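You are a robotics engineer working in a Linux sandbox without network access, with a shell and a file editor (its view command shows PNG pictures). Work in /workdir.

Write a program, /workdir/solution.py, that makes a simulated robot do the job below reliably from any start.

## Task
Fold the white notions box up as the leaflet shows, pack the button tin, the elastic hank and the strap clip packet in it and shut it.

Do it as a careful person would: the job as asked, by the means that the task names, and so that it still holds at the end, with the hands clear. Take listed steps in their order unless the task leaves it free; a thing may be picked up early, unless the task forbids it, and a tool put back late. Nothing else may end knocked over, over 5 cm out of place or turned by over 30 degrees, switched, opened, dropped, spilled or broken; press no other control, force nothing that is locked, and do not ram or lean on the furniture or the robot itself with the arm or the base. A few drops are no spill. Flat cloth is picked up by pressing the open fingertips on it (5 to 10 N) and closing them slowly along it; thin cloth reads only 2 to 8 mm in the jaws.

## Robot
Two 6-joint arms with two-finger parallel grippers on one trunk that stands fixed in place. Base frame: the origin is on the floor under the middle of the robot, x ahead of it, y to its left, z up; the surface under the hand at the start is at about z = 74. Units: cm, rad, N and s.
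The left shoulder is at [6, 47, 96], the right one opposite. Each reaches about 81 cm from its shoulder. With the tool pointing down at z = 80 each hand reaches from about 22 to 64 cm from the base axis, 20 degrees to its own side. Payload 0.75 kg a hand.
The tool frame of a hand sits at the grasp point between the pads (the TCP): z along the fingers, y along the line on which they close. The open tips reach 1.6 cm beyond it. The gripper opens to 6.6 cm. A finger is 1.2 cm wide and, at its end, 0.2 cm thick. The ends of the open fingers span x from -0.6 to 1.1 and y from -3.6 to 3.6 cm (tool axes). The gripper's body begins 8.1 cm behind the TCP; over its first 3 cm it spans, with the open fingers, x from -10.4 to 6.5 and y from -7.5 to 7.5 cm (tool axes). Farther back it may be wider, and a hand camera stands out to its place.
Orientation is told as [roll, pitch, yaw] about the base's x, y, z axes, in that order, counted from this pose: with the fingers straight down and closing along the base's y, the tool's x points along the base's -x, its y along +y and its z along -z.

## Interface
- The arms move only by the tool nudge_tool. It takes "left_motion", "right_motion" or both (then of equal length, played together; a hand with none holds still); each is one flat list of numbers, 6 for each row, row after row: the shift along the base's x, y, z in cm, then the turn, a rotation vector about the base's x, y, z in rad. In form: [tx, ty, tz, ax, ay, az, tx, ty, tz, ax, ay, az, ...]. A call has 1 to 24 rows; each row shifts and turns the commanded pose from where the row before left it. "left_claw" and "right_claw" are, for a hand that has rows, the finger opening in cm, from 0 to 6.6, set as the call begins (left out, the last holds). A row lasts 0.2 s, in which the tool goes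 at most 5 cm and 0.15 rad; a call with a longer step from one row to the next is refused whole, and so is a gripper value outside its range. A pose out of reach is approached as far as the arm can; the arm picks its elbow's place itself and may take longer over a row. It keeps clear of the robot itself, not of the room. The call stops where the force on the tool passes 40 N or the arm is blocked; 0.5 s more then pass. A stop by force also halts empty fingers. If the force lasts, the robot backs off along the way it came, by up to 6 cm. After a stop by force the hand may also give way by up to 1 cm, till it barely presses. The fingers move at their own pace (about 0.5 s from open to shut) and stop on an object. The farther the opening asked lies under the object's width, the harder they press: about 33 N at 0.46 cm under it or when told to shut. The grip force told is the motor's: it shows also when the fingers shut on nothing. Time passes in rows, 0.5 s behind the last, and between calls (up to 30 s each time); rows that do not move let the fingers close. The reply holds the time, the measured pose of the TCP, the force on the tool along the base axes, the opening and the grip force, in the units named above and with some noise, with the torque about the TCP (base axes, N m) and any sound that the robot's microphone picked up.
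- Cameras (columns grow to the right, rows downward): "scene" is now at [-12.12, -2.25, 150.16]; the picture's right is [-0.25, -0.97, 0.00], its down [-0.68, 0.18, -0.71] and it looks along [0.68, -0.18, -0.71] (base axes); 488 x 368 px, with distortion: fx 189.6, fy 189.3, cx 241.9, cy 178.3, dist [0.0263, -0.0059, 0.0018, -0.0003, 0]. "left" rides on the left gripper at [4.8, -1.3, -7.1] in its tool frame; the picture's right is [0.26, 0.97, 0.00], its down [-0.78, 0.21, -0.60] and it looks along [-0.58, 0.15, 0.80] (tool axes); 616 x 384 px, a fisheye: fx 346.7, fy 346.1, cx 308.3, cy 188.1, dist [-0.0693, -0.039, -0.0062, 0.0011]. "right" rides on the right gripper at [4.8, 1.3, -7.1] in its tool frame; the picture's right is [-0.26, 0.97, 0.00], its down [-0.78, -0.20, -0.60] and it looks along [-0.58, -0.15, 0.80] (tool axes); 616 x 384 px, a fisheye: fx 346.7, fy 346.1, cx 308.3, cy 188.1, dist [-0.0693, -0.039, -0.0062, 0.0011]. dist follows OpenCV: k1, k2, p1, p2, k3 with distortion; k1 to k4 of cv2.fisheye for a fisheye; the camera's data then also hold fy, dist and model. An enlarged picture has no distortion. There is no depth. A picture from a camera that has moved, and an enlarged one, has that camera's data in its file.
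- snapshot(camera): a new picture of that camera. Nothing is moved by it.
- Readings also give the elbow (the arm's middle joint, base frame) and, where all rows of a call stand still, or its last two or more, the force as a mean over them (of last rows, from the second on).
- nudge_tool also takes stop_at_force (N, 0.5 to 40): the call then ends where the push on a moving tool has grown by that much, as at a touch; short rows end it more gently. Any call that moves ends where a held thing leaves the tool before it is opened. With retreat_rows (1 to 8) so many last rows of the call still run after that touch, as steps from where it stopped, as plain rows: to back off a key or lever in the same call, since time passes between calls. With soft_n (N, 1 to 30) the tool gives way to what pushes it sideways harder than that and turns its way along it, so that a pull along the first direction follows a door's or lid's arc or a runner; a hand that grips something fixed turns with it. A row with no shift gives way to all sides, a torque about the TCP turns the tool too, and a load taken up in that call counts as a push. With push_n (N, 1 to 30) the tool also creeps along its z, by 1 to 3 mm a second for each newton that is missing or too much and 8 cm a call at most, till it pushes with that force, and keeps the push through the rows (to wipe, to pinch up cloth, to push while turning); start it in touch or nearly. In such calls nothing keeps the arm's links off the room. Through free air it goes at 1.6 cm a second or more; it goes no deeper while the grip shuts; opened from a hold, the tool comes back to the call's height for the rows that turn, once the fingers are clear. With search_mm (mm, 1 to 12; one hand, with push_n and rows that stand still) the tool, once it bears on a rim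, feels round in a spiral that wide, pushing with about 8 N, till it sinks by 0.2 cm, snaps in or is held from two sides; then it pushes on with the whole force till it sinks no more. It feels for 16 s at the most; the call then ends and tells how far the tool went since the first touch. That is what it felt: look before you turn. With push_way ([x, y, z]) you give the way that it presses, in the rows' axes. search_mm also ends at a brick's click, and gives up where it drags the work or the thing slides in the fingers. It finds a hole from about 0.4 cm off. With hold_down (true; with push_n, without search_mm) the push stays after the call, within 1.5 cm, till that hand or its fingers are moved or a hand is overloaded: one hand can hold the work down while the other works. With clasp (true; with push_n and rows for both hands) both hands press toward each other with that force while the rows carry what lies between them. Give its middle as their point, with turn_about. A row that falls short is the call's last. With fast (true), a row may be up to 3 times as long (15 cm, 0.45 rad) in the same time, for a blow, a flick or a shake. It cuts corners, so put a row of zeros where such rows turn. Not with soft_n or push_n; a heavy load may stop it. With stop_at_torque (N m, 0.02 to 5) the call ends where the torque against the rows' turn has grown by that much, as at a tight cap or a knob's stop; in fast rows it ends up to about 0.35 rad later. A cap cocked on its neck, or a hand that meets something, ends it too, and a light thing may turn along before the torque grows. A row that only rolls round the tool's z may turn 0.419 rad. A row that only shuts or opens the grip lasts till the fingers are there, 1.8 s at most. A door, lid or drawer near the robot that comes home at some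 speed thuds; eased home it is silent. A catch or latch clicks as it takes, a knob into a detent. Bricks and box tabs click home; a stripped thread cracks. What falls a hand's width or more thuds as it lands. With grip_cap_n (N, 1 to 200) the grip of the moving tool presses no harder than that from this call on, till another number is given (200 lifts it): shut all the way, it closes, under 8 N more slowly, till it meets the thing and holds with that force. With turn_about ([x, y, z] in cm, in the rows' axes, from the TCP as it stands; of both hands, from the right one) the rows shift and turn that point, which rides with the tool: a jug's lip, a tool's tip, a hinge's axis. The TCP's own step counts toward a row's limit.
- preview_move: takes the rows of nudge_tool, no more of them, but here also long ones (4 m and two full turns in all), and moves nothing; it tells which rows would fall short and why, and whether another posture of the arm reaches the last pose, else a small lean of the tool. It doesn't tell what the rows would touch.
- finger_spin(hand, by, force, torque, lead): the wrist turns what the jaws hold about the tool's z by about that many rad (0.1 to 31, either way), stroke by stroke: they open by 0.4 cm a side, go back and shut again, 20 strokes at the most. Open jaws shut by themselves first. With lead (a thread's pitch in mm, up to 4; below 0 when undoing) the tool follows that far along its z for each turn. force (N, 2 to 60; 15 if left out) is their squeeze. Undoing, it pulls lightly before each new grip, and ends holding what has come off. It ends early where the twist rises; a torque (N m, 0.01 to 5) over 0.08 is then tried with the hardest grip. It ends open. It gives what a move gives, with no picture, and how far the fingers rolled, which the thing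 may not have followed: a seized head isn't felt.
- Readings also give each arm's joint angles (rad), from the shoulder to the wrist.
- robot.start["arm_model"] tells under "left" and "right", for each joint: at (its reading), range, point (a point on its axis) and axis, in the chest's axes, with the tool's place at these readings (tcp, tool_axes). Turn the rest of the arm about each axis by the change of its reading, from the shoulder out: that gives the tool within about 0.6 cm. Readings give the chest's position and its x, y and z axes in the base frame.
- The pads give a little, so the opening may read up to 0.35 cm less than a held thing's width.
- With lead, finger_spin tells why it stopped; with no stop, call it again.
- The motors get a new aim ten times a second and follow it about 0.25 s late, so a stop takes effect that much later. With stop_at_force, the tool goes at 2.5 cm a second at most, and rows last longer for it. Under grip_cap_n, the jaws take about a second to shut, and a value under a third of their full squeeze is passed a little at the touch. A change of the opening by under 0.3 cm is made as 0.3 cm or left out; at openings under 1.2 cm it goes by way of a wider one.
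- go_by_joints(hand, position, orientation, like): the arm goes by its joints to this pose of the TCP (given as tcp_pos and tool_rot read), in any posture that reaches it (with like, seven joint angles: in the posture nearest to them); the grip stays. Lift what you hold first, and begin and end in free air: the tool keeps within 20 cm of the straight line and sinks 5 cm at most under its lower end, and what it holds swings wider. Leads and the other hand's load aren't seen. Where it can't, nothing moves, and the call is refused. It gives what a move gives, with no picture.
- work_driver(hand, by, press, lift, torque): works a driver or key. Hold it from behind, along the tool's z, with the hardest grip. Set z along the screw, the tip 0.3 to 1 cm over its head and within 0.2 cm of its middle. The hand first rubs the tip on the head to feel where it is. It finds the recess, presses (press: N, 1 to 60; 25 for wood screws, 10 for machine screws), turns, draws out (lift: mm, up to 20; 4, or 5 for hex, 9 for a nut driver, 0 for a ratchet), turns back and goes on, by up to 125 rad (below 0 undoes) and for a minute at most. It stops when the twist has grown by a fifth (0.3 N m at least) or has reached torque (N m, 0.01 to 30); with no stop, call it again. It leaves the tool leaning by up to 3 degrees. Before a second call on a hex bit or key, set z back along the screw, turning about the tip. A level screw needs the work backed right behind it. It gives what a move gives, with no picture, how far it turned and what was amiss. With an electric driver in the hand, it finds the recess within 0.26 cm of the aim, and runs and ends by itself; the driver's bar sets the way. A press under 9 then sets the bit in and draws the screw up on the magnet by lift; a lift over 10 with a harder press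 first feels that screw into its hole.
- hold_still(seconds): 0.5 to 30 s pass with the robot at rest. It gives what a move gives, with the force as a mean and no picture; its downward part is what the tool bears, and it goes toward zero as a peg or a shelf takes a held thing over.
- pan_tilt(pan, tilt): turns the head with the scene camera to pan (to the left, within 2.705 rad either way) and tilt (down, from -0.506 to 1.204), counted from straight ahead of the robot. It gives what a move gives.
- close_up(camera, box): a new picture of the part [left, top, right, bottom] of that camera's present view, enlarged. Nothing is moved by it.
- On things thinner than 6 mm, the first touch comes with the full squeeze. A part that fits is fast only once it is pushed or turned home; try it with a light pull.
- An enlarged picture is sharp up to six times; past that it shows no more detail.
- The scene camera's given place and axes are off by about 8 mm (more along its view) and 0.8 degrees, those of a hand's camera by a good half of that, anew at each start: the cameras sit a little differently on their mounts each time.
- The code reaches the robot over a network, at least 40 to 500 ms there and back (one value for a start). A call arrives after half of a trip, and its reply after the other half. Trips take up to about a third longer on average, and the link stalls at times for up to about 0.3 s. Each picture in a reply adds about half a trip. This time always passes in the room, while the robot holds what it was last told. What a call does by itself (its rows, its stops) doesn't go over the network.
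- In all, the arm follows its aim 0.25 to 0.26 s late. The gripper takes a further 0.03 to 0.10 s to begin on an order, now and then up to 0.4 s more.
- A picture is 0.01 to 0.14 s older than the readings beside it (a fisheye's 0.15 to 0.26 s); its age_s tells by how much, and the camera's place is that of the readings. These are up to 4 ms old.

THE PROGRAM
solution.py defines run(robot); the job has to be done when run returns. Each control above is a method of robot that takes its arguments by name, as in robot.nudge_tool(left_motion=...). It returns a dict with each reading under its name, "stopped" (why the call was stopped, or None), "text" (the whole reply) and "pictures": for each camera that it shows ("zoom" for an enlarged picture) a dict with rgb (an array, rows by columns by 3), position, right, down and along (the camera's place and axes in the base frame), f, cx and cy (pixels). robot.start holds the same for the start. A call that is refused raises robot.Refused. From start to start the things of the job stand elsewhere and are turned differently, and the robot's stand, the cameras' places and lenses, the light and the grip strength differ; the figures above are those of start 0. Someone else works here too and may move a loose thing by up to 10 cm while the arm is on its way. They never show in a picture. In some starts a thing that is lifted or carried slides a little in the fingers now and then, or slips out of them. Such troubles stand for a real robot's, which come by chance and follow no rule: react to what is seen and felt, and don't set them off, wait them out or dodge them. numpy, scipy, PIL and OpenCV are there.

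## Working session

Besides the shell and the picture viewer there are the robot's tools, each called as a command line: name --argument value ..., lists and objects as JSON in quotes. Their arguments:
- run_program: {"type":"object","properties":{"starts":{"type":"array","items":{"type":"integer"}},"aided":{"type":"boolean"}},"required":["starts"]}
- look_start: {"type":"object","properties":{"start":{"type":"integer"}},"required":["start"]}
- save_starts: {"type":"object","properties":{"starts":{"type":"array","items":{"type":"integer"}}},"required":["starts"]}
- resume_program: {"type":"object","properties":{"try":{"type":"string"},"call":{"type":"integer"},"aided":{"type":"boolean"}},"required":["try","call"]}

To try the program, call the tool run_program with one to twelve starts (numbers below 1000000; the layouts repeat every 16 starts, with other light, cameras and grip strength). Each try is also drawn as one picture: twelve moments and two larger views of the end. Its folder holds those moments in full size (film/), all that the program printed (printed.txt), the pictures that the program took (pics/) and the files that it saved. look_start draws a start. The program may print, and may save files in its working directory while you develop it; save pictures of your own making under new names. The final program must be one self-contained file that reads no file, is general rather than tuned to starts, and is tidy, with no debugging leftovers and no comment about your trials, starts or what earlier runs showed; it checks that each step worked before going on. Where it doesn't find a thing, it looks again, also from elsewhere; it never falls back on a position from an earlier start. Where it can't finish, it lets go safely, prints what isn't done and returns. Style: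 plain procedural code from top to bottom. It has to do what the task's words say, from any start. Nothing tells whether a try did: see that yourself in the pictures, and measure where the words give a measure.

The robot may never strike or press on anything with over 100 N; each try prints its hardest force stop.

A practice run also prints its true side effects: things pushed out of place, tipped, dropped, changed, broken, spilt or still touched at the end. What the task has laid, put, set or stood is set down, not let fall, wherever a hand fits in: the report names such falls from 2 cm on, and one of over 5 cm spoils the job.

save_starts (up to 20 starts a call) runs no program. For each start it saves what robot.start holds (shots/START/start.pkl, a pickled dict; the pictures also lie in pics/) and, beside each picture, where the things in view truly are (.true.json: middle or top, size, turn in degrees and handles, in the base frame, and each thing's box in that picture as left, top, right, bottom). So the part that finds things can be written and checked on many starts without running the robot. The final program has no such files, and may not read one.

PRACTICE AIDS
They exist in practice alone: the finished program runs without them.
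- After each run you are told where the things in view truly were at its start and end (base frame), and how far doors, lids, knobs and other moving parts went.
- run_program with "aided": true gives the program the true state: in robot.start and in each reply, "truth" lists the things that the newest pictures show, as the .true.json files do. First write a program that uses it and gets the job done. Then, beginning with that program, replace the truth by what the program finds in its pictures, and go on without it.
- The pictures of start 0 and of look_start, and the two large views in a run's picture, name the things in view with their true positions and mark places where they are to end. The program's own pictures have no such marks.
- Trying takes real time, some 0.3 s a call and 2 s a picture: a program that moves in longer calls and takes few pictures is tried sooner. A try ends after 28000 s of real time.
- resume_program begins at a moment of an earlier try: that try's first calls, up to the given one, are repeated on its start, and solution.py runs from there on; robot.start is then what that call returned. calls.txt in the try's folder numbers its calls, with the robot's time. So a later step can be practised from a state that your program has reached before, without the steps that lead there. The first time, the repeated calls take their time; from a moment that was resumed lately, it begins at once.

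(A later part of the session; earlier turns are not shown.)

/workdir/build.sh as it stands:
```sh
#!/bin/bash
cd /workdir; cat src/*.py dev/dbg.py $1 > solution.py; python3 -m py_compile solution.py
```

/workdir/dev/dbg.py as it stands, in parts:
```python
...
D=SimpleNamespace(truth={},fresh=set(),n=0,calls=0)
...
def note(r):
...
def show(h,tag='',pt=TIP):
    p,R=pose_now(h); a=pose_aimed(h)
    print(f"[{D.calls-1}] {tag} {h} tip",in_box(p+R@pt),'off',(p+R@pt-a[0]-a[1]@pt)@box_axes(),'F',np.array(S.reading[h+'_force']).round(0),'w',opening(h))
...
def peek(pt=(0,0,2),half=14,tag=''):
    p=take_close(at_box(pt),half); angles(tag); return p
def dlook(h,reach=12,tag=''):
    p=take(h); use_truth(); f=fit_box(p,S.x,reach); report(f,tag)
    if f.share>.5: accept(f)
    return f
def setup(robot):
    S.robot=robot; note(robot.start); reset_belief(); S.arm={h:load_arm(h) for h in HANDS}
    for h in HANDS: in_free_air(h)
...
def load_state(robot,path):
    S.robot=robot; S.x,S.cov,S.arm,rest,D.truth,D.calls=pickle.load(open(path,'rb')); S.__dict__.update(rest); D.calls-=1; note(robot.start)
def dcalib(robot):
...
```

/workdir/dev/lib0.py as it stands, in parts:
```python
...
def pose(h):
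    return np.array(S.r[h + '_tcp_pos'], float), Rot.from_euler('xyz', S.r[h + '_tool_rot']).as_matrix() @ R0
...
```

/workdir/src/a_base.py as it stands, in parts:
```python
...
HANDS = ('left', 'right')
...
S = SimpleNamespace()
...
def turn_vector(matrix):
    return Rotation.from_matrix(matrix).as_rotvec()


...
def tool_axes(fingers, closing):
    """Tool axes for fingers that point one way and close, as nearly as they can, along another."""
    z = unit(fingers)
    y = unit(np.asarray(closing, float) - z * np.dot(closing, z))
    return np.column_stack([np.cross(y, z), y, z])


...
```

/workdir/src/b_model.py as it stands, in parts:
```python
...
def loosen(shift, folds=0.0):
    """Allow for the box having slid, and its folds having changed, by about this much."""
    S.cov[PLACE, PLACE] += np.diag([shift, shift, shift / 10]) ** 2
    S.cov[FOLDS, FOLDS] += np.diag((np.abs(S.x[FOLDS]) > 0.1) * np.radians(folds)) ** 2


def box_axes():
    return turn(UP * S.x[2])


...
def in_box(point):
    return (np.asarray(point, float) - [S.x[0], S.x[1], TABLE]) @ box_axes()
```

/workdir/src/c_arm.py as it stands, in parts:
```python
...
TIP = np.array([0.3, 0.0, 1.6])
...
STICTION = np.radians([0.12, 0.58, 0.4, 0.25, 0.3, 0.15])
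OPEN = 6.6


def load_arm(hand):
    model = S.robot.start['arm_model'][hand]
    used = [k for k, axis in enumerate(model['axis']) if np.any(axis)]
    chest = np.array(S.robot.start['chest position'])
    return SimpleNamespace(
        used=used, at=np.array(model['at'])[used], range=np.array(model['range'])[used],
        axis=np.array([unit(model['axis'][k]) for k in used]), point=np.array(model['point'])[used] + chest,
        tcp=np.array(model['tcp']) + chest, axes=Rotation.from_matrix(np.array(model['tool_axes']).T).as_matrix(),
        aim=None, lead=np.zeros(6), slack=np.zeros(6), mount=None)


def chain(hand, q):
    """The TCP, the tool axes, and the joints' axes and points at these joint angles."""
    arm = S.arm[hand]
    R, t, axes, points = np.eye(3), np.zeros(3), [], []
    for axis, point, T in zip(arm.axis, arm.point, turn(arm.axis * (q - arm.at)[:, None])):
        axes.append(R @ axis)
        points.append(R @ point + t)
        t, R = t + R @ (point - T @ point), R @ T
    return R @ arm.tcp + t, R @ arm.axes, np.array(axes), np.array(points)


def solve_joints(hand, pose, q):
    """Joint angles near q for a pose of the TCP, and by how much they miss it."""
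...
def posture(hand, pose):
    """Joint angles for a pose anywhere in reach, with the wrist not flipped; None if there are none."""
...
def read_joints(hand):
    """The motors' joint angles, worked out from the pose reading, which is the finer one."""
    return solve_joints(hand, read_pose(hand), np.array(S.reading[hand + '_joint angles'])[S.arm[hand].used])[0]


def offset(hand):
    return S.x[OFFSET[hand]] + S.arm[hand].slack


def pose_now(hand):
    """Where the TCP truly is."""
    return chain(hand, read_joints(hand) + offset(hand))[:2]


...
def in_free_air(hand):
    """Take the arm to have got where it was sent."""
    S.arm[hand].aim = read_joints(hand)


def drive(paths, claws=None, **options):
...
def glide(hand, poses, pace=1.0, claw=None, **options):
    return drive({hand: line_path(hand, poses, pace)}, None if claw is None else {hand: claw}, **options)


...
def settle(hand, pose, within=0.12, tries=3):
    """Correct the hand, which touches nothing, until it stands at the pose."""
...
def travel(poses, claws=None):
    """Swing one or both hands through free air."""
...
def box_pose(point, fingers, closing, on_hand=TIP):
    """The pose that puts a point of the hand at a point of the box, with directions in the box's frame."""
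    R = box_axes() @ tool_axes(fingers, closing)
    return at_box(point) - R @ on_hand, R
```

```bash
cd /workdir; ls runs/011_start10 runs/011_start10/pics | head -80; cat runs/011_start10/printed.txt | head -60; cat mont.py
```

```text
runs/011_start10:
calls.txt
film
film.png
ov_032_right.jpg
ov_070_right.jpg
pics
printed.txt
solution.py

runs/011_start10/pics:
039_right.json
039_right.png
052_zoom.json
052_zoom.png
054_zoom.json
054_zoom.png
056_zoom.json
056_zoom.png
058_zoom.json
058_zoom.png
061_zoom.json
061_zoom.png
063_zoom.json
063_zoom.png
065_zoom.json
065_zoom.png
068_zoom.json
068_zoom.png
070_zoom.json
070_zoom.png
072_zoom.json
072_zoom.png
075_zoom.json
075_zoom.png
077_zoom.json
077_zoom.png
079_zoom.json
079_zoom.png
082_zoom.json
082_zoom.png
083_right.json
083_right.png
[23]  left tip [2.94 3.95 1.13] off [ 0. -0.  0.] F [ 4. -3. -6.] w 0.0
[24] 0.6 left tip [3.22 3.87 1.16] off [ 0.22 -0.13  0.56] F [-3.  2.  3.] w 0.0
[25] 0.3 left tip [3.15 3.94 0.73] off [ 0.15 -0.06  0.43] F [-6.  2.  4.] w 0.0
[26] 0 left tip [3.12 3.98 0.43] off [ 0.13 -0.02  0.43] F [-6.  4.  4.] w 0.0
[27] -0.3 left tip [3.3  3.83 0.36] off [ 0.3  -0.18  0.66] F [-7.  5.  6.] w 0.0
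[32] fit  right share 1.00 n 225 sur 1.3 place [40.74  8.37] -0.8 
[35]  right tip [-12.84  -2.89   0.96] off [-0.  0. -0.] F [-3. -6.  3.] w 6.6
[36] (-12.9, 0.3) right tip [-12.83  -2.96   0.32] off [0.07 0.04 0.02] F [1. 2. 2.] w 6.6
[37] (-12.9, 0) right tip [-12.85  -2.98   0.12] off [0.05 0.02 0.12] F [-1. -2.  6.] w 6.59
[38] (-12.9, -0.15) right tip [-12.85  -2.97   0.12] off [0.05 0.03 0.27] F [-2. -2.  8.] w 6.59
[39] (-12.5, -0.1) right tip [-12.86  -2.98   0.12] off [-0.36  0.02  0.22] F [ -6. -14.   6.] w 6.6
[40] (-12.2, 0) right tip [-12.85  -2.98   0.11] off [-0.65  0.02  0.11] F [ -7. -15.   6.] w 6.6
[41] (-11.95, 0) right tip [-12.84  -2.98   0.11] off [-0.89  0.02  0.11] F [ -8. -16.   6.] w 6.6
[42] (-11.95, 0.4) right tip [-12.22  -3.3    0.16] off [-0.27 -0.3  -0.24] F [-1. -4. -3.] w 6.6
[43]   | box [40.7, 8.3, 74.1] 180.0 0
[44] (-11.9, 0.8) right tip [-12.24  -3.25   0.28] off [-0.33 -0.25 -0.52] F [-1. -2. -4.] w 6.6
[45]   | box [40.7, 8.3, 74.1] 180.0 0
[46] (-11.8, 1.2) right tip [-12.16  -3.35   0.37] off [-0.35 -0.35 -0.83] F [ 1.  2. -6.] w 6.6
[47]   | box [40.7, 8.3, 74.1] 180.0 0
[48] 60 right tip [-10.09  -3.32   1.91] off [-0.31 -0.32 -0.76] F [-2. -4. -4.] w 6.6
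[49] pushed  | box [40.7, 8.3, 74.1] 180.0 0
[51] free  | box [40.7, 8.3, 74.1] 180.0 0
[52] 90 right tip [-8.36 -3.18  2.87] off [-0.06 -0.18 -0.28] F [ -8. -16.   1.] w 6.6
[53] pushed  | box [40.7, 8.3, 74.1] 180.0 0
[55] free  | box [40.7, 8.3, 74.1] 180.0 0
[56] 110 right tip [-7.35 -3.16  2.83] off [-0.09 -0.16 -0.19] F [ -8. -17.   2.] w 6.6
[57] pushed  | box [40.7, 8.3, 74.1] 180.0 0
[59] free  | box [40.8, 8.2, 74.1] 180.0 0
[60] 130 right tip [-6.37 -3.21  2.31] off [-0.04 -0.21 -0.24] F [ -7. -16.   3.] w 6.6
[61] pushed  | box [40.8, 8.2, 74.1] 180.0 0
[63] free  | box [40.8, 8.2, 74.1] 180.0 0
[64] 150 right tip [-5.69 -3.14  1.6 ] off [-0.06 -0.14 -0.18] F [ -8. -16.   4.] w 6.6
[65] pushed  | box [40.8, 8.2, 74.1] 180.0 0
[67] free  | box [40.8, 8.2, 74.1] 180.0 0
[69] later  | box [40.8, 8.2, 74.1] 180.0 0
[70] fit  right share 1.00 n 191 sur 1.5 place [40.82  8.35] -0.9 
import sys,cv2,numpy as np
def mont(files,out,cols=2,scale=1.0,label=True):
    ims=[]
    for f in files:
        im=cv2.imread(f)
        if scale!=1: im=cv2.resize(im,None,fx=scale,fy=scale,interpolation=cv2.INTER_CUBIC if scale>1 else cv2.INTER_AREA)
        if label: cv2.putText(im,f.split('/')[-1][:-4],(3,14),0,0.5,(0,255,255),1)
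        ims.append(im)
    h=max(i.shape[0] for i in ims); w=max(i.shape[1] for i in ims)
    rows=(len(ims)+cols-1)//cols
    M=np.zeros((rows*h,cols*w,3),np.uint8)
    for k,im in enumerate(ims):
        M[k//cols*h:k//cols*h+im.shape[0],k%cols*w:k%cols*w+im.shape[1]]=im
    cv2.imwrite(out,M)
if __name__=='__main__':
    mont(sys.argv[4:],sys.argv[1],int(sys.argv[2]),float(sys.argv[3]))
```

View /workdir/start0/pics/000_scene.png

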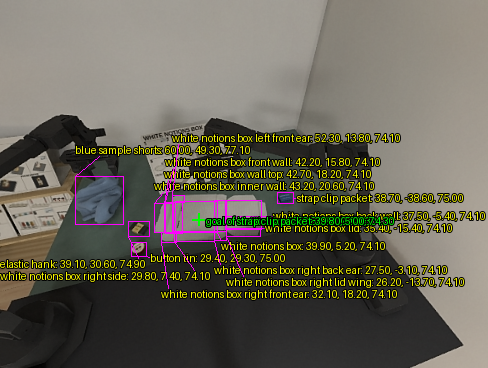

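```bash
cd /workdir; R=runs/011_start10; python3 mont.py tmp/m.png 2 1 $R/pics/039_right.png $R/pics/052_zoom.png $R/pics/056_zoom.png $R/pics/058_zoom.png
```

```text
(no output)
```

View /workdir/tmp/m.png

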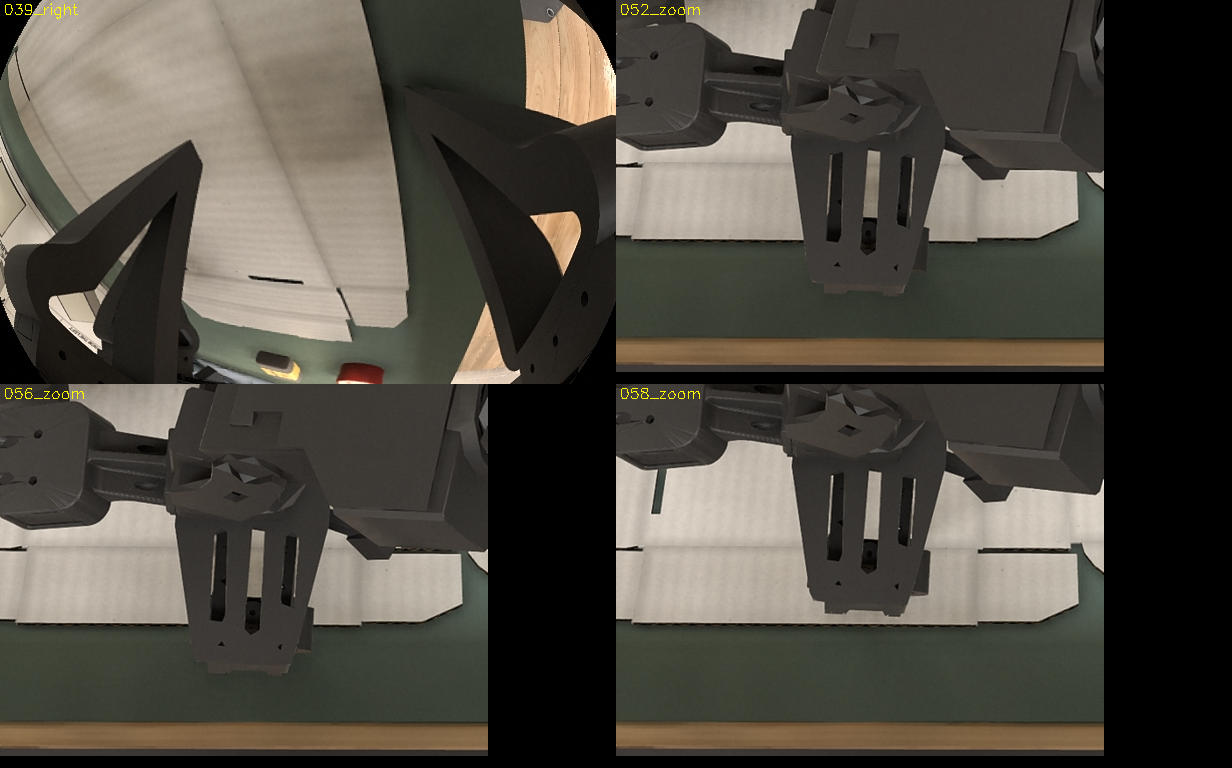

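```bash
cd /workdir; python3 - <<'E'
import re
s=open('src/c_arm.py').read()
s=s.replace("OPEN = 6.6\n","STIFFNESS = 100 * np.array([43, 265, 227, 10, 37, 10.4])\nOPEN = 6.6\n")
s=s.replace("aim=None, lead=np.zeros(6),","aim=None, lead=np.zeros(6), load=np.zeros(6),")
s=s.replace('''    S.arm[hand].aim = read_joints(hand)

''','''    arm = S.arm[hand]
    arm.aim, arm.lead, arm.load = read_joints(hand), arm.lead + arm.load, np.zeros(6)

''') if False else s
open('src/c_arm.py','w').write(s)
E
cat > dev/e7.py <<'E'
LOG=[]
def raw(h,qs,claw=None):
    """qs: motor commands"""
    arm=S.arm[h]; rows=[]; p,R=chain(h,arm.cmd)[:2]
    for q in qs:
        pn,Rn=chain(h,q)[:2]; rows+=[*(pn-p),*turn_vector(Rn@R.T)]; p,R=pn,Rn
    arm.cmd=qs[-1]
    kw={h+'_motion':[float(v) for v in rows]}
    if claw is not None: kw[h+'_claw']=claw
    r=note(S.robot.nudge_tool(**kw))
    q=read_joints(h); p,R,ax,pt=chain(h,q)
    J=np.vstack([np.cross(ax,p-pt).T/100,ax.T])
    tau=J.T@np.r_[r[h+'_force'],r[h+'_moment']]
    LOG.append((h,arm.cmd.copy(),q,tau))
    return r
def defl(h,q,F,pt=TIP):
    p,R,ax,pts=chain(h,q); return np.cross(ax,p+R@pt-pts)@F/STIFFNESS
def fmove(h,pose,F,pt=TIP,n=2,claw=None,tag=''):
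    arm=S.arm[h]
    q=solve_joints(h,pose,read_joints(h)+offset(h))[0]
    goal=q-offset(h)+defl(h,q,box_axes()@np.array(F,float),pt)
    raw(h,[arm.cmd+(goal-arm.cmd)*k/n for k in range(1,n+1)],claw)
    p,R=pose_now(h); _,c,qq,tau=LOG[-1]
    print(f'[{D.calls-1}]',tag,h,'tip',in_box(p+R@pt),'want',in_box(pose[0]+pose[1]@pt),'F',F,'dq',np.degrees(c-qq).round(1),'tau',tau)
def run(robot):
    load_state(robot,'/workdir/runs/010_start10/state.pkl')
    hold=lambda z: box_pose([3,4,z],[.15,-.45,-1],[1,0,0])
    F=np.array([.3,3.3,1.6])
    edge=lambda x,z: box_pose([x,-3,z],[.3,.1,-1],[-1,0,0],F)
    travel({'left':hold(4),'right':edge(-12.9,4)},{'left':0,'right':6.6})
    glide('left',[hold(1.2)]); settle('left',hold(1.2)); show('left')
    for h in HANDS: S.arm[h].cmd=S.arm[h].aim+S.arm[h].lead
    # true command = last read pose + tracking; unknown constant shift is fitted later
    for f in (0,5,10,15,20): fmove('left',hold(.35),[0,0,-f])
    glide('right',[edge(-12.9,.8)]); settle('right',edge(-12.9,.8)); loosen(.2); dlook('right'); settle('right',edge(-12.9,.8));show('right','',F)
    S.arm['right'].cmd=S.arm['right'].aim+S.arm['right'].lead
    for x,z,f in ((-12.9,.1,[0,0,-3]),(-12.9,.1,[0,0,-6]),(-12.35,.1,[1,0,-3]),(-12.35,.1,[2,0,0]),(-12.35,.1,[3,0,0]),(-12.35,.1,[3,0,2]),(-12.35,.1,[3,0,4]),(-12.35,.3,[3,0,4]),(-12.3,.6,[3,0,4]),(-12.2,1.0,[2,0,4]),(-12,1.4,[1,0,4])):
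        fmove('right',edge(x,z),f,F)
        if f[2]>=2: peek((-10,-3,1),12)
    def on(th,r=3.0):
        t=np.radians(th); return edge(-8.15-r*np.cos(t)-.15*np.sin(t),.15+r*np.sin(t)-.15*np.cos(t))
    for th,back in ((30,0),(45,0),(60,20),(75,0),(90,30),(110,45),(130,60),(150,80)):
        fmove('right',on(th),[0,0,0],F,6,tag=th); peek((-10,-3,1),12,'pushed')
        if back:
            fmove('right',on((th+back)/2,3.3),[0,0,0],F,4); peek((-10,-3,1),12,'half')
            fmove('right',on(back,3.3),[0,0,0],F,4); peek((-10,-3,1),12,'free')
            fmove('right',on((th+back)/2,3.3),[0,0,0],F,4)
    pickle.dump(LOG,open('log.pkl','wb'))
E
./build.sh dev/e7.py; sed -i 's/^    S.robot=robot; S.x,S.cov,S.arm,rest/    S.robot=robot; S.x,S.cov,S.arm,rest/' dev/dbg.py
```

```text
(no output)
```

resume_program --try "010_start10" --call 18 --aided true

```text
start 10: the program ran to its end; ended at 98 s after 76 calls; force stops 0; side effects: notions box is still touched; picture: runs/012_start10/film.png
truly, at the start (base frame, cm): white notions box middle [40.4, 8.5, 74.1], turned 180.0 degrees; button tin middle [33.7, 36.0, 75.0], turned -88.0 degrees; white notions box inside top [40.4, 8.3, 74.3], turned 180.0 degrees; elastic hank middle [44.0, 38.2, 74.9], turned -96.0 degrees; strap clip packet middle [42.7, -33.1, 75.0], turned -77.0 degrees; white notions box inner wall middle [40.4, 24.2, 74.1], turned to 0.0 degrees (shut 90.0, open 0.0); white notions box wall top middle [40.4, 21.8, 74.1], turned to -0.0 degrees (shut 90.0, open 0.0); white notions box front wall middle [40.4, 19.3, 74.1], turned to -0.0 degrees (shut 90.0, open 0.0); white notions box right front ear middle [30.1, 19.5, 74.1], turned to -0.0 degrees (shut 90.0, open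 0.0); white notions box left front ear middle [50.7, 19.5, 74.1], turned to -0.0 degrees (shut 90.0, open 0.0); white notions box right back ear middle [30.1, -2.3, 74.1], turned to 0.0 degrees (shut 90.0, open 0.0); white notions box right side middle [30.1, 8.5, 74.1], turned to 0.0 degrees (shut 90.0, open 0.0); white notions box right lid wing middle [31.0, -12.9, 74.1], turned to 0.0 degrees (shut 90.0, open 0.0); white notions box back wall middle [40.4, -2.4, 74.1], turned to -0.0 degrees (shut 90.0, open 0.0); white notions box lid middle [40.4, -12.7, 74.1], turned to 0.0 degrees (shut 90.0, open 0.0); white notions box left side middle [50.7, 8.4, 74.1], turned to 0.0 degrees (shut 90.0, open 0.0)
truly, at the end (base frame, cm): white notions box middle [40.2, 8.7, 74.1], turned -180.0 degrees; button tin middle [33.7, 36.0, 75.0], turned -88.0 degrees; white notions box inside top [40.2, 8.5, 74.3], turned -180.0 degrees; elastic hank middle [44.0, 38.2, 74.9], turned -96.0 degrees; strap clip packet middle [42.7, -33.1, 75.0], turned -77.0 degrees; white notions box front wall middle [40.2, 19.5, 74.1], turned to 0.0 degrees (shut 90.0, open 0.0); white notions box right side middle [29.9, 8.6, 74.1], turned to 0.0 degrees (shut 90.0, open 0.0); white notions box wall top middle [40.2, 22.0, 74.2], turned to -0.0 degrees (shut 90.0, open 0.0); white notions box left side middle [50.6, 8.7, 74.1], turned to 0.0 degrees (shut 90.0, open 0.0); white notions box left front ear middle [50.5, 19.7, 74.2], turned to 0.0 degrees (shut 90.0, open 0.0); white notions box back wall middle [40.3, -2.2, 74.1], turned to 0.0 degrees (shut 90.0, open 0.0); white notions box inner wall middle [40.2, 24.4, 74.2], turned to -0.0 degrees (shut 90.0, open 0.0); white notions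 box right back ear middle [30.0, -2.1, 74.2], turned to 0.0 degrees (shut 90.0, open 0.0); white notions box right front ear middle [29.9, 19.7, 74.1], turned to 0.0 degrees (shut 90.0, open 0.0); white notions box left back ear middle [50.5, -2.1, 74.2], turned to 0.0 degrees (shut 90.0, open 0.0); white notions box lid middle [40.3, -12.5, 74.2], turned to -0.0 degrees (shut 90.0, open 0.0)
truly, parts that move: white notions box inner wall turns from 90 (shut) to 0 (open) degrees: 0 at the start, 0 to 0 on the way, -0 at the end; white notions box wall top turns from 90 (shut) to 0 (open) degrees: -0 at the start, -0 to -0 on the way, -0 at the end; white notions box front wall turns from 90 (shut) to 0 (open) degrees: -0 at the start, -0 to -0 on the way, 0 at the end; white notions box right front ear turns from 90 (shut) to 0 (open) degrees: -0 at the start, -0 to -0 on the way, 0 at the end; white notions box left front ear turns from 90 (shut) to 0 (open) degrees: -0 at the start, -0 to -0 on the way, 0 at the end; white notions box right back ear turns from 90 (shut) to 0 (open) degrees: 0 at the start, 0 to 0 on the way, 0 at the end; white notions box right side turns from 90 (shut) to 0 (open) degrees: 0 at the start, 0 to 0 on the way, 0 at the end; white notions box right lid wing turns from 90 (shut) to 0 (open) degrees: 0 at the start, 0 to 0 on the way, -0 at the end
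0, 0, 0] dq [ 0.1  0.1  0.6 -0.  -0.2  0.5] tau [ 0.44 -0.65 -2.4  -0.08 -1.67  0.03]
[72] free  | box [40.3, 8.6, 74.1] -180.0 0
[73]  right tip [-10.15  -3.17   2.55] want [-9.93 -3.    2.93] F [0, 0, 0] dq [-0.2 -0.1 -0.5  0.2  0.3  0.2] tau [ 0.05  2.5   2.14  0.27  0.69 -0.01]
[74] 110 right tip [-7.39 -2.79  3.82] want [-7.26 -3.    3.02] F [0, 0, 0] dq [-0.2  1.  -0.5  0.1  0.2  0.3] tau [-1.14  1.76  4.3   0.08  3.1  -0.02]
[75] pushed  | box [40.2, 8.6, 74.1] -180.0 0
[76]  right tip [-8.9  -3.04  2.83] want [-9.01 -3.    3.34] F [0, 0, 0] dq [ 0.2 -0.9  0.8 -0.2 -0.3  0.7] tau [ 0.99  0.16 -3.4   0.02 -3.09  0.01]
[77] half  | box [40.2, 8.6, 74.1] -180.0 0
[78]  right tip [-10.47  -3.21   1.62] want [-10.59  -3.     2.38] F [0, 0, 0] dq [ 0.2 -1.1  0.7 -0.1 -0.4  0.5] tau [ 1.22 -0.04 -3.87  0.03 -3.26  0.01]
[79] free  | box [40.2, 8.6, 74.1] -180.0 0
[80]  right tip [-9.29 -3.32  2.56] want [-9.01 -3.    3.34] F [0, 0, 0] dq [-0.2 -0.5 -0.5  0.1  0.1  0.1] tau [ 0.15  2.72  1.64  0.22  0.16 -0.01]
[81] 130 right tip [-6.36 -2.89  3.21] want [-6.34 -3.    2.54] F [0, 0, 0] dq [-0.1  1.  -0.6  0.2  0.3  0.1] tau [-0.88  1.47  4.09  0.11  3.1  -0.02]
[82] pushed  | box [40.2, 8.7, 74.1] -180.0 0
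[83]  right tip [-7.93 -2.97  2.67] want [-8.01 -3.    3.45] F [0, 0, 0] dq [ 0.1 -1.2  0.9 -0.2 -0.   0.6] tau [ 0.62  0.02 -4.   -0.06 -3.79  0.05]
[84] half  | box [40.2, 8.7, 74.1] -180.0 0
[85]  right tip [-9.91 -3.13  2.21] want [-9.93 -3.    2.93] F [0, 0, 0] dq [ 0.1 -1.   0.6 -0.1 -0.3  0.5] tau [ 0.61 -0.61 -4.52 -0.16 -3.62  0.05]
[86] free  | box [40.2, 8.7, 74.1] -180.0 0
[87]  right tip [-8.18 -3.12  3.4 ] want [-8.01 -3.    3.45] F [0, 0, 0] dq [-0.1  0.3 -0.7  0.1  0.3  0. ] tau [-0.63  2.35  3.4   0.1   1.98 -0.06]
[88] 150 right tip [-5.79 -2.81  2.49] want [-5.63 -3.    1.78] F [0, 0, 0] dq [-0.2  1.  -0.6  0.1  0.2  0.1] tau [-1.03  1.55  4.28  0.03  3.33  0.  ]
[89] pushed  | box [40.2, 8.7, 74.1] -180.0 0
[90]  right tip [-6.78 -3.05  2.33] want [-6.89 -3.    3.2 ] F [0, 0, 0] dq [ 0.2 -1.2  0.6 -0.1  0.2  0.5] tau [ 0.72 -0.6  -4.33 -0.07 -3.92  0.04]
[91] half  | box [40.2, 8.7, 74.1] -180.0 0
[92]  right tip [-8.71 -3.19  2.61] want [-8.87 -3.    3.37] F [0, 0, 0] dq [ 0.3 -1.1  0.7 -0.2 -0.3  0.6] tau [ 0.75  0.19 -3.72 -0.05 -3.4   0.02]
[93] free  | box [40.2, 8.7, 74.1] -180.0 0
[94]  right tip [-6.98 -2.81  3.92] want [-6.89 -3.    3.2 ] F [0, 0, 0] dq [-0.2  0.9 -0.4  0.1  0.1  0.2] tau [-1.07  1.92  4.38  0.08  3.12  0.  ]
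```

```bash
cd /workdir; head -48 runs/012_start10/printed.txt
```

```text
[23]  left tip [2.94 3.95 1.13] off [ 0. -0.  0.] F [ 4. -3. -6.] w 0.0
[24]  left tip [3.26 3.67 1.26] want [3.   4.   0.35] F [0, 0, 0] dq [-0.   1.  -0.1 -1.   0.2  1. ] tau [ 0.24 -0.44  0.97 -0.08  0.54  0.01]
[25]  left tip [3.03 4.09 0.74] want [3.   4.   0.35] F [0, 0, -5] dq [ 0.1  1.2  0.  -0.8  0.2  0.7] tau [ 0.02 -1.83 -1.66  0.23 -0.45 -0.02]
[26]  left tip [2.75 4.3  0.33] want [3.   4.   0.35] F [0, 0, -10] dq [ 0.1  1.4  0.3 -1.3  0.2  1. ] tau [ 0.02 -2.65 -1.1   0.22 -0.16  0.04]
[27]  left tip [2.73 4.34 0.31] want [3.   4.   0.35] F [0, 0, -15] dq [ 0.   2.   0.6 -1.7  0.5  1.4] tau [ 0.69 -6.48 -3.94  0.69 -0.56 -0.03]
[28]  left tip [2.7  4.38 0.29] want [3.   4.   0.35] F [0, 0, -20] dq [-0.1  2.5  1.1 -1.6  0.5  1. ] tau [ 0.45 -8.15 -5.23  0.8  -1.05 -0.06]
[33] fit  right share 1.00 n 221 sur 0.8 place [40.57  8.49] -0.7 
[36]  right tip [-13.09  -3.05   0.34] off [ 0. -0. -0.] F [ 5. 15. -4.] w 6.6
[37]  right tip [-13.08  -3.12   0.33] want [-12.9  -3.    0.1] F [0, 0, -3] dq [-0.1  0.8 -0.1  0.2 -0.2  0.2] tau [-0.37  0.24  0.92 -0.02  0.58 -0.02]
[38]  right tip [-13.19  -3.2    0.3 ] want [-12.9  -3.    0.1] F [0, 0, -6] dq [-0.1  1.3 -0.1  0.2 -0.1  0.4] tau [ 0.26 -0.54 -0.06  0.01  0.09 -0.03]
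[39]  right tip [-11.7   -3.49   0.5 ] want [-12.35  -3.     0.1 ] F [1, 0, -3] dq [-0.1  1.  -0.3 -0.  -0.4 -0.1] tau [-0.94  1.24  3.86  0.26  2.58  0.04]
[40]  right tip [-10.59  -3.67   0.78] want [-12.35  -3.     0.1 ] F [2, 0, 0] dq [-0.1  0.7 -0.3 -0.3 -0.4  0.4] tau [-0.82  1.24  2.99  0.23  1.99  0.04]
[41]  right tip [-9.51 -3.91  0.86] want [-12.35  -3.     0.1 ] F [3, 0, 0] dq [ 0.   0.7 -0.3 -0.2 -0.   0.5] tau [-0.1  -0.07  0.46  0.15  0.39  0.07]
[42]  right tip [-9.36 -3.92  1.01] want [-12.35  -3.     0.1 ] F [3, 0, 2] dq [ 0.   0.4 -0.1 -0.1 -0.4  0.5] tau [-0.85  1.45  3.16  0.28  1.94  0.05]
[43]   | box [40.3, 8.6, 74.1] -180.0 0
[44]  right tip [-9.26 -3.72  1.18] want [-12.35  -3.     0.1 ] F [3, 0, 4] dq [-0.   0.2 -0.1 -0.1 -0.3  0.4] tau [-0.14  1.27  2.87  0.38  1.75  0.06]
[45]   | box [40.3, 8.6, 74.1] -180.0 0
[46]  right tip [-9.26 -3.78  1.21] want [-12.35  -3.     0.3 ] F [3, 0, 4] dq [ 0.  -0.1  0.2 -0.2 -0.5  0.6] tau [-0.55  2.09  2.61  0.21  1.24  0.02]
[47]   | box [40.3, 8.6, 74.1] -180.0 0
[48]  right tip [-9.26 -3.81  1.23] want [-12.3  -3.    0.6] F [3, 0, 4] dq [-0.  -0.3  0.1 -0.1 -0.4  0.4] tau [ 0.76  0.84 -1.35  0.23 -1.4   0.09]
[49]   | box [40.3, 8.6, 74.1] -180.0 0
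[50]  right tip [-9.88 -3.74  1.24] want [-12.2  -3.    1. ] F [2, 0, 4] dq [ 0.1 -0.6 -0.   0.3 -0.3  0.4] tau [ 0.31  1.62 -0.73 -0.02 -1.12 -0.04]
[51]   | box [40.3, 8.6, 74.1] -180.0 0
[52]  right tip [-10.69  -3.47   1.32] want [-12.   -3.    1.4] F [1, 0, 4] dq [ 0.1 -0.7 -0.4  0.4  0.   0.1] tau [ 0.69  1.49 -1.02  0.07 -1.57 -0.01]
[53]   | box [40.3, 8.6, 74.1] -180.0 0
[54] 30 right tip [-10.88  -3.18   1.77] want [-10.82  -3.     1.52] F [0, 0, 0] dq [-0.1  0.6 -0.8  0.2  0.2  0.3] tau [-0.41  1.61  3.04  0.17  1.95 -0.01]
[55] pushed  | box [40.3, 8.6, 74.1] -180.0 0
[56] 45 right tip [-10.48  -3.04   2.31] want [-10.38  -3.     2.17] F [0, 0, 0] dq [-0.1  0.4 -0.5  0.2  0.2  0.2] tau [-0.13  1.27  2.66  0.14  1.63 -0.05]
[57] pushed  | box [40.3, 8.6, 74.1] -180.0 0
[58] 60 right tip [-9.95 -3.14  2.69] want [-9.78 -3.    2.67] F [0, 0, 0] dq [-0.2  0.4 -0.8  0.2  0.3  0.3] tau [-0.67  2.25  2.99  0.1   1.55 -0.02]
[59] pushed  | box [40.3, 8.6, 74.1] -180.0 0
[60]  right tip [-10.59  -3.07   2.25] want [-10.77  -3.     2.16] F [0, 0, 0] dq [ 0.2  0.   0.2  0.  -0.2  0.5] tau [ 0.57 -1.31 -3.59 -0.17 -2.44  0.02]
[61] half  | box [40.3, 8.6, 74.1] -180.0 0
[62]  right tip [-11.02  -2.85   1.92] want [-11.3   -3.     1.14] F [0, 0, 0] dq [ 0.2  0.7  0.1  0.  -0.2  0.5] tau [-0.07 -1.05 -1.58 -0.15 -0.8   0.01]
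[63] free  | box [40.3, 8.6, 74.1] -180.0 0
[64]  right tip [-10.91  -3.16   1.93] want [-10.77  -3.     2.16] F [0, 0, 0] dq [-0.1  0.1 -0.6  0.2  0.3  0.2] tau [-0.12  1.82  2.23  0.17  1.03 -0.02]
[65] 75 right tip [-9.32 -2.95  3.36] want [-9.07 -3.    3.01] F [0, 0, 0] dq [-0.3  0.8 -0.8  0.2  0.4  0.1] tau [-0.15  2.    3.71  0.3   2.29 -0.03]
[66] pushed  | box [40.3, 8.6, 74.1] -180.0 0
[67] 90 right tip [-8.4  -2.87  3.91] want [-8.3  -3.    3.15] F [0, 0, 0] dq [-0.1  1.2 -0.9  0.1  0.6  0.3] tau [-0.79  1.38  4.19  0.13  3.05 -0.03]
[68] pushed  | box [40.3, 8.6, 74.1] -180.0 0
[69]  right tip [-9.73 -2.94  2.98] want [-9.93 -3.    2.93] F [0, 0, 0] dq [ 0.2 -0.2  0.5 -0.1 -0.1  0.7] tau [ 0.4  -1.17 -3.38 -0.18 -2.34  0.02]
[70] half  | box [40.3, 8.6, 74.1] -180.0 0
[71]  right tip [-10.84  -2.79   2.09] want [-11.08  -3.     1.67] F [0, 0, 0] dq [ 0.1  0.1  0.6 -0.  -0.2  0.5] tau [ 0.44 -0.65 -2.4  -0.08 -1.67  0.03]
[72] free  | box [40.3, 8.6, 74.1] -180.0 0
[73]  right tip [-10.15  -3.17   2.55] want [-9.93 -3.    2.93] F [0, 0, 0] dq [-0.2 -0.1 -0.5  0.2  0.3  0.2] tau [ 0.05  2.5   2.14  0.27  0.69 -0.01]
[74] 110 right tip [-7.39 -2.79  3.82] want [-7.26 -3.    3.02] F [0, 0, 0] dq [-0.2  1.  -0.5  0.1  0.2  0.3] tau [-1.14  1.76  4.3   0.08  3.1  -0.02]
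[75] pushed  | box [40.2, 8.6, 74.1] -180.0 0
[76]  right tip [-8.9  -3.04  2.83] want [-9.01 -3.    3.34] F [0, 0, 0] dq [ 0.2 -0.9  0.8 -0.2 -0.3  0.7] tau [ 0.99  0.16 -3.4   0.02 -3.09  0.01]
```

```bash
cd /workdir; cat > dev/e8.py <<'E'
LOG=[]
def raw(h,qs,claw=None,tag=None):
    arm=S.arm[h]; rows=[]; p,R=chain(h,arm.cmd)[:2]
    for q in qs:
        pn,Rn=chain(h,q)[:2]; rows+=[*(pn-p),*turn_vector(Rn@R.T)]; p,R=pn,Rn
    arm.cmd=qs[-1]
    kw={h+'_motion':[float(v) for v in rows]}
    if claw is not None: kw[h+'_claw']=claw
    r=note(S.robot.nudge_tool(**kw))
    LOG.append((h,tag,arm.cmd.copy(),read_joints(h),np.r_[r[h+'_force'],r[h+'_moment']],r['time_s']))
def to(h,goal,n=None,tag=None):
    c=S.arm[h].cmd
    if n is None: n=int(min(24,max(1,np.ceil(np.abs(goal-c).max()/0.055))))
    raw(h,[c+(goal-c)*k/n for k in range(1,n+1)],tag=tag)
def run(robot):
    setup(robot)
    rng=np.random.default_rng(0)
    for h,s in (('right',-1),('left',1)):
        S.arm[h].cmd=read_joints(h)
        for ci,(P,fi) in enumerate((([30,28*s,92],[0,0,-1]),([38,10*s,90],[.1,-.1*s,-1]),([42,-2*s,88],[.3,-.4*s,-1]))):
            q0=posture(h,(np.array(P,float),tool_axes(fi,[0,1,0])))
            to(h,q0,tag=(ci,'go'))
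            for k in range(14):
                to(h,q0+np.radians(2.2)*np.array([1,1,-1,1,1,1])*(1 if k%2 else -1)*(np.ones(6) if k<6 else rng.choice([-1,1],6)*rng.uniform(.3,1,6)),2,tag=(ci,'osc'))
                if k in (4,5): to(h,S.arm[h].cmd,1,tag=(ci,'still'))
            d=np.radians(.25)*np.array([1,1,-1,1,1,1])
            for k in range(16): to(h,S.arm[h].cmd+(d if k<8 else -d),1,tag=(ci,'small'))
            if h=='left' and ci==1: break
        to(h,posture(h,(np.array([30,36*s,100.]),tool_axes([0,0,-1],[0,1,0]))),tag=(9,'go'))
    pickle.dump((LOG,S.arm),open('log.pkl','wb'))
E
./build.sh dev/e8.py
```

```text
(no output)
```

run_program --starts '[10,3]' --aided true

```text
start 10: the program ran to its end; ended at 165 s after 167 calls; force stops 0; side effects: none; picture: runs/013_start10/film.png
truly, at the start (base frame, cm): white notions box middle [40.4, 8.5, 74.1], turned 180.0 degrees; button tin middle [33.7, 36.0, 75.0], turned -88.0 degrees; white notions box inside top [40.4, 8.3, 74.3], turned 180.0 degrees; elastic hank middle [44.0, 38.2, 74.9], turned -96.0 degrees; strap clip packet middle [42.7, -33.1, 75.0], turned -77.0 degrees; white notions box inner wall middle [40.4, 24.2, 74.1], turned to 0.0 degrees (shut 90.0, open 0.0); white notions box wall top middle [40.4, 21.8, 74.1], turned to -0.0 degrees (shut 90.0, open 0.0); white notions box front wall middle [40.4, 19.3, 74.1], turned to -0.0 degrees (shut 90.0, open 0.0); white notions box right front ear middle [30.1, 19.5, 74.1], turned to -0.0 degrees (shut 90.0, open 0.0); white notions box left front ear middle [50.7, 19.5, 74.1], turned to -0.0 degrees (shut 90.0, open 0.0); white notions box right back ear middle [30.1, -2.3, 74.1], turned to 0.0 degrees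 (shut 90.0, open 0.0); white notions box right side middle [30.1, 8.5, 74.1], turned to 0.0 degrees (shut 90.0, open 0.0); white notions box right lid wing middle [31.0, -12.9, 74.1], turned to 0.0 degrees (shut 90.0, open 0.0); white notions box back wall middle [40.4, -2.4, 74.1], turned to -0.0 degrees (shut 90.0, open 0.0); white notions box lid middle [40.4, -12.7, 74.1], turned to 0.0 degrees (shut 90.0, open 0.0); white notions box left side middle [50.7, 8.4, 74.1], turned to 0.0 degrees (shut 90.0, open 0.0)
truly, at the end (base frame, cm): white notions box middle [40.4, 8.5, 74.1], turned 180.0 degrees; button tin middle [33.7, 36.0, 75.0], turned -88.0 degrees; white notions box inside top [40.4, 8.3, 74.3], turned 180.0 degrees; elastic hank middle [44.0, 38.2, 74.9], turned -96.0 degrees; strap clip packet middle [42.7, -33.1, 75.0], turned -77.0 degrees; white notions box inner wall middle [40.4, 24.2, 74.1], turned to 0.0 degrees (shut 90.0, open 0.0); white notions box right front ear middle [30.1, 19.5, 74.1], turned to -0.0 degrees (shut 90.0, open 0.0); white notions box wall top middle [40.4, 21.8, 74.1], turned to -0.0 degrees (shut 90.0, open 0.0); white notions box lid flap middle [40.4, -22.5, 74.1], turned to 0.0 degrees (shut 90.0, open 0.0); white notions box front wall middle [40.4, 19.3, 74.1], turned to -0.0 degrees (shut 90.0, open 0.0); white notions box right lid wing middle [31.0, -12.9, 74.1], turned to 0.0 degrees (shut 90.0, open 0.0); white notions box left front ear middle [50.7, 19.5, 74.1], turned to -0.0 degrees (shut 90.0, open 0.0); white notions box lid middle [40.4, -12.7, 74.1], turned to 0.0 degrees (shut 90.0, open 0.0); white notions box right side middle [30.1, 8.5, 74.1], turned to 0.0 degrees (shut 90.0, open 0.0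); white notions box left lid wing middle [49.7, -13.0, 74.1], turned to 0.0 degrees (shut 90.0, open 0.0); white notions box left side middle [50.7, 8.4, 74.1], turned to 0.0 degrees (shut 90.0, open 0.0)
truly, parts that move: white notions box inner wall turns from 90 (shut) to 0 (open) degrees: 0 at the start, 0 to 0 on the way, 0 at the end; white notions box wall top turns from 90 (shut) to 0 (open) degrees: -0 at the start, -0 to -0 on the way, -0 at the end; white notions box front wall turns from 90 (shut) to 0 (open) degrees: -0 at the start, -0 to -0 on the way, -0 at the end; white notions box right front ear turns from 90 (shut) to 0 (open) degrees: -0 at the start, -0 to -0 on the way, -0 at the end; white notions box left front ear turns from 90 (shut) to 0 (open) degrees: -0 at the start, -0 to -0 on the way, -0 at the end; white notions box right back ear turns from 90 (shut) to 0 (open) degrees: 0 at the start, 0 to 0 on the way, 0 at the end; white notions box right side turns from 90 (shut) to 0 (open) degrees: 0 at the start, 0 to 0 on the way, 0 at the end; white notions box right lid wing turns from 90 (shut) to 0 (open) degrees: 0 at the start, 0 to 0 on the way, 0 at the end

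start 3: the program ran to its end; ended at 163 s after 167 calls; force stops 0; side effects: none; picture: runs/013_start3/film.png
truly, at the start (base frame, cm): white notions box middle [49.2, 11.4, 74.1], turned 177.0 degrees; button tin middle [38.3, 35.1, 75.0], turned -108.0 degrees; white notions box inside top [49.2, 11.2, 74.3], turned 177.0 degrees; elastic hank middle [54.1, 42.6, 74.9], turned -77.0 degrees; strap clip packet middle [46.3, -27.5, 75.0], turned -84.0 degrees; white notions box right front ear middle [39.4, 22.9, 74.1], turned to -0.0 degrees (shut 90.0, open 0.0); white notions box inner wall middle [49.9, 27.1, 74.1], turned to 0.0 degrees (shut 90.0, open 0.0); white notions box wall top middle [49.8, 24.7, 74.1], turned to -0.0 degrees (shut 90.0, open 0.0); white notions box front wall middle [49.7, 22.2, 74.1], turned to -0.0 degrees (shut 90.0, open 0.0); white notions box right side middle [38.9, 11.9, 74.1], turned to 0.0 degrees (shut 90.0, open 0.0); white notions box right back ear middle [38.4, 1.1, 74.1], turned to 0.0 degrees (shut 90.0, open 0.0); white notions box right lid wing middle [38.8, -9.6, 74.1], turned to 0.0 degrees (shut 90.0, open 0.0); white notions box left front ear middle [60.0, 21.9, 74.1], turned to -0.0 degrees (shut 90.0, open 0.0); white notions box back wall middle [48.7, 0.5, 74.1], turned to -0.0 degrees (shut 90.0, open 0.0); white notions box lid middle [48.2, -9.7, 74.1], turned to 0.0 degrees (shut 90.0, open 0.0); white notions box left side middle [59.5, 10.9, 74.1], turned to 0.0 degrees (shut 90.0, open 0.0)
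truly, at the end (base frame, cm): white notions box middle [49.2, 11.4, 74.1], turned 177.0 degrees; button tin middle [38.3, 35.1, 75.0], turned -108.0 degrees; white notions box inside top [49.2, 11.2, 74.3], turned 177.0 degrees; elastic hank middle [54.1, 42.6, 74.9], turned -77.0 degrees; strap clip packet middle [46.3, -27.5, 75.0], turned -84.0 degrees; white notions box right front ear middle [39.4, 22.9, 74.1], turned to -0.0 degrees (shut 90.0, open 0.0); white notions box inner wall middle [49.9, 27.1, 74.1], turned to 0.0 degrees (shut 90.0, open 0.0); white notions box wall top middle [49.8, 24.7, 74.1], turned to -0.0 degrees (shut 90.0, open 0.0); white notions box front wall middle [49.7, 22.2, 74.1], turned to -0.0 degrees (shut 90.0, open 0.0); white notions box lid flap middle [47.7, -19.6, 74.1], turned to 0.0 degrees (shut 90.0, open 0.0); white notions box right side middle [38.9, 11.9, 74.1], turned to 0.0 degrees (shut 90.0, open 0.0); white notions box right lid wing middle [38.8, -9.6, 74.1], turned to 0.0 degrees (shut 90.0, open 0.0); white notions box lid middle [48.2, -9.7, 74.1], turned to 0.0 degrees (shut 90.0, open 0.0); white notions box left front ear middle [60.0, 21.9, 74.1], turned to -0.0 degrees (shut 90.0, open 0.0); white notions box right back ear middle [38.4, 1.1, 74.1], turned to 0.0 degrees (shut 90.0, open 0.0)
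truly, parts that move: white notions box right front ear turns from 90 (shut) to 0 (open) degrees: -0 at the start, -0 to -0 on the way, -0 at the end; white notions box inner wall turns from 90 (shut) to 0 (open) degrees: 0 at the start, 0 to 0 on the way, 0 at the end; white notions box wall top turns from 90 (shut) to 0 (open) degrees: -0 at the start, -0 to -0 on the way, -0 at the end; white notions box front wall turns from 90 (shut) to 0 (open) degrees: -0 at the start, -0 to -0 on the way, -0 at the end; white notions box right side turns from 90 (shut) to 0 (open) degrees: 0 at the start, 0 to 0 on the way, 0 at the end; white notions box right back ear turns from 90 (shut) to 0 (open) degrees: 0 at the start, 0 to 0 on the way, 0 at the end; white notions box right lid wing turns from 90 (shut) to 0 (open) degrees: 0 at the start, 0 to 0 on the way, 0 at the end; white notions box left front ear turns from 90 (shut) to 0 (open) degrees: -0 at the start, -0 to -0 on the way, -0 at the end
```

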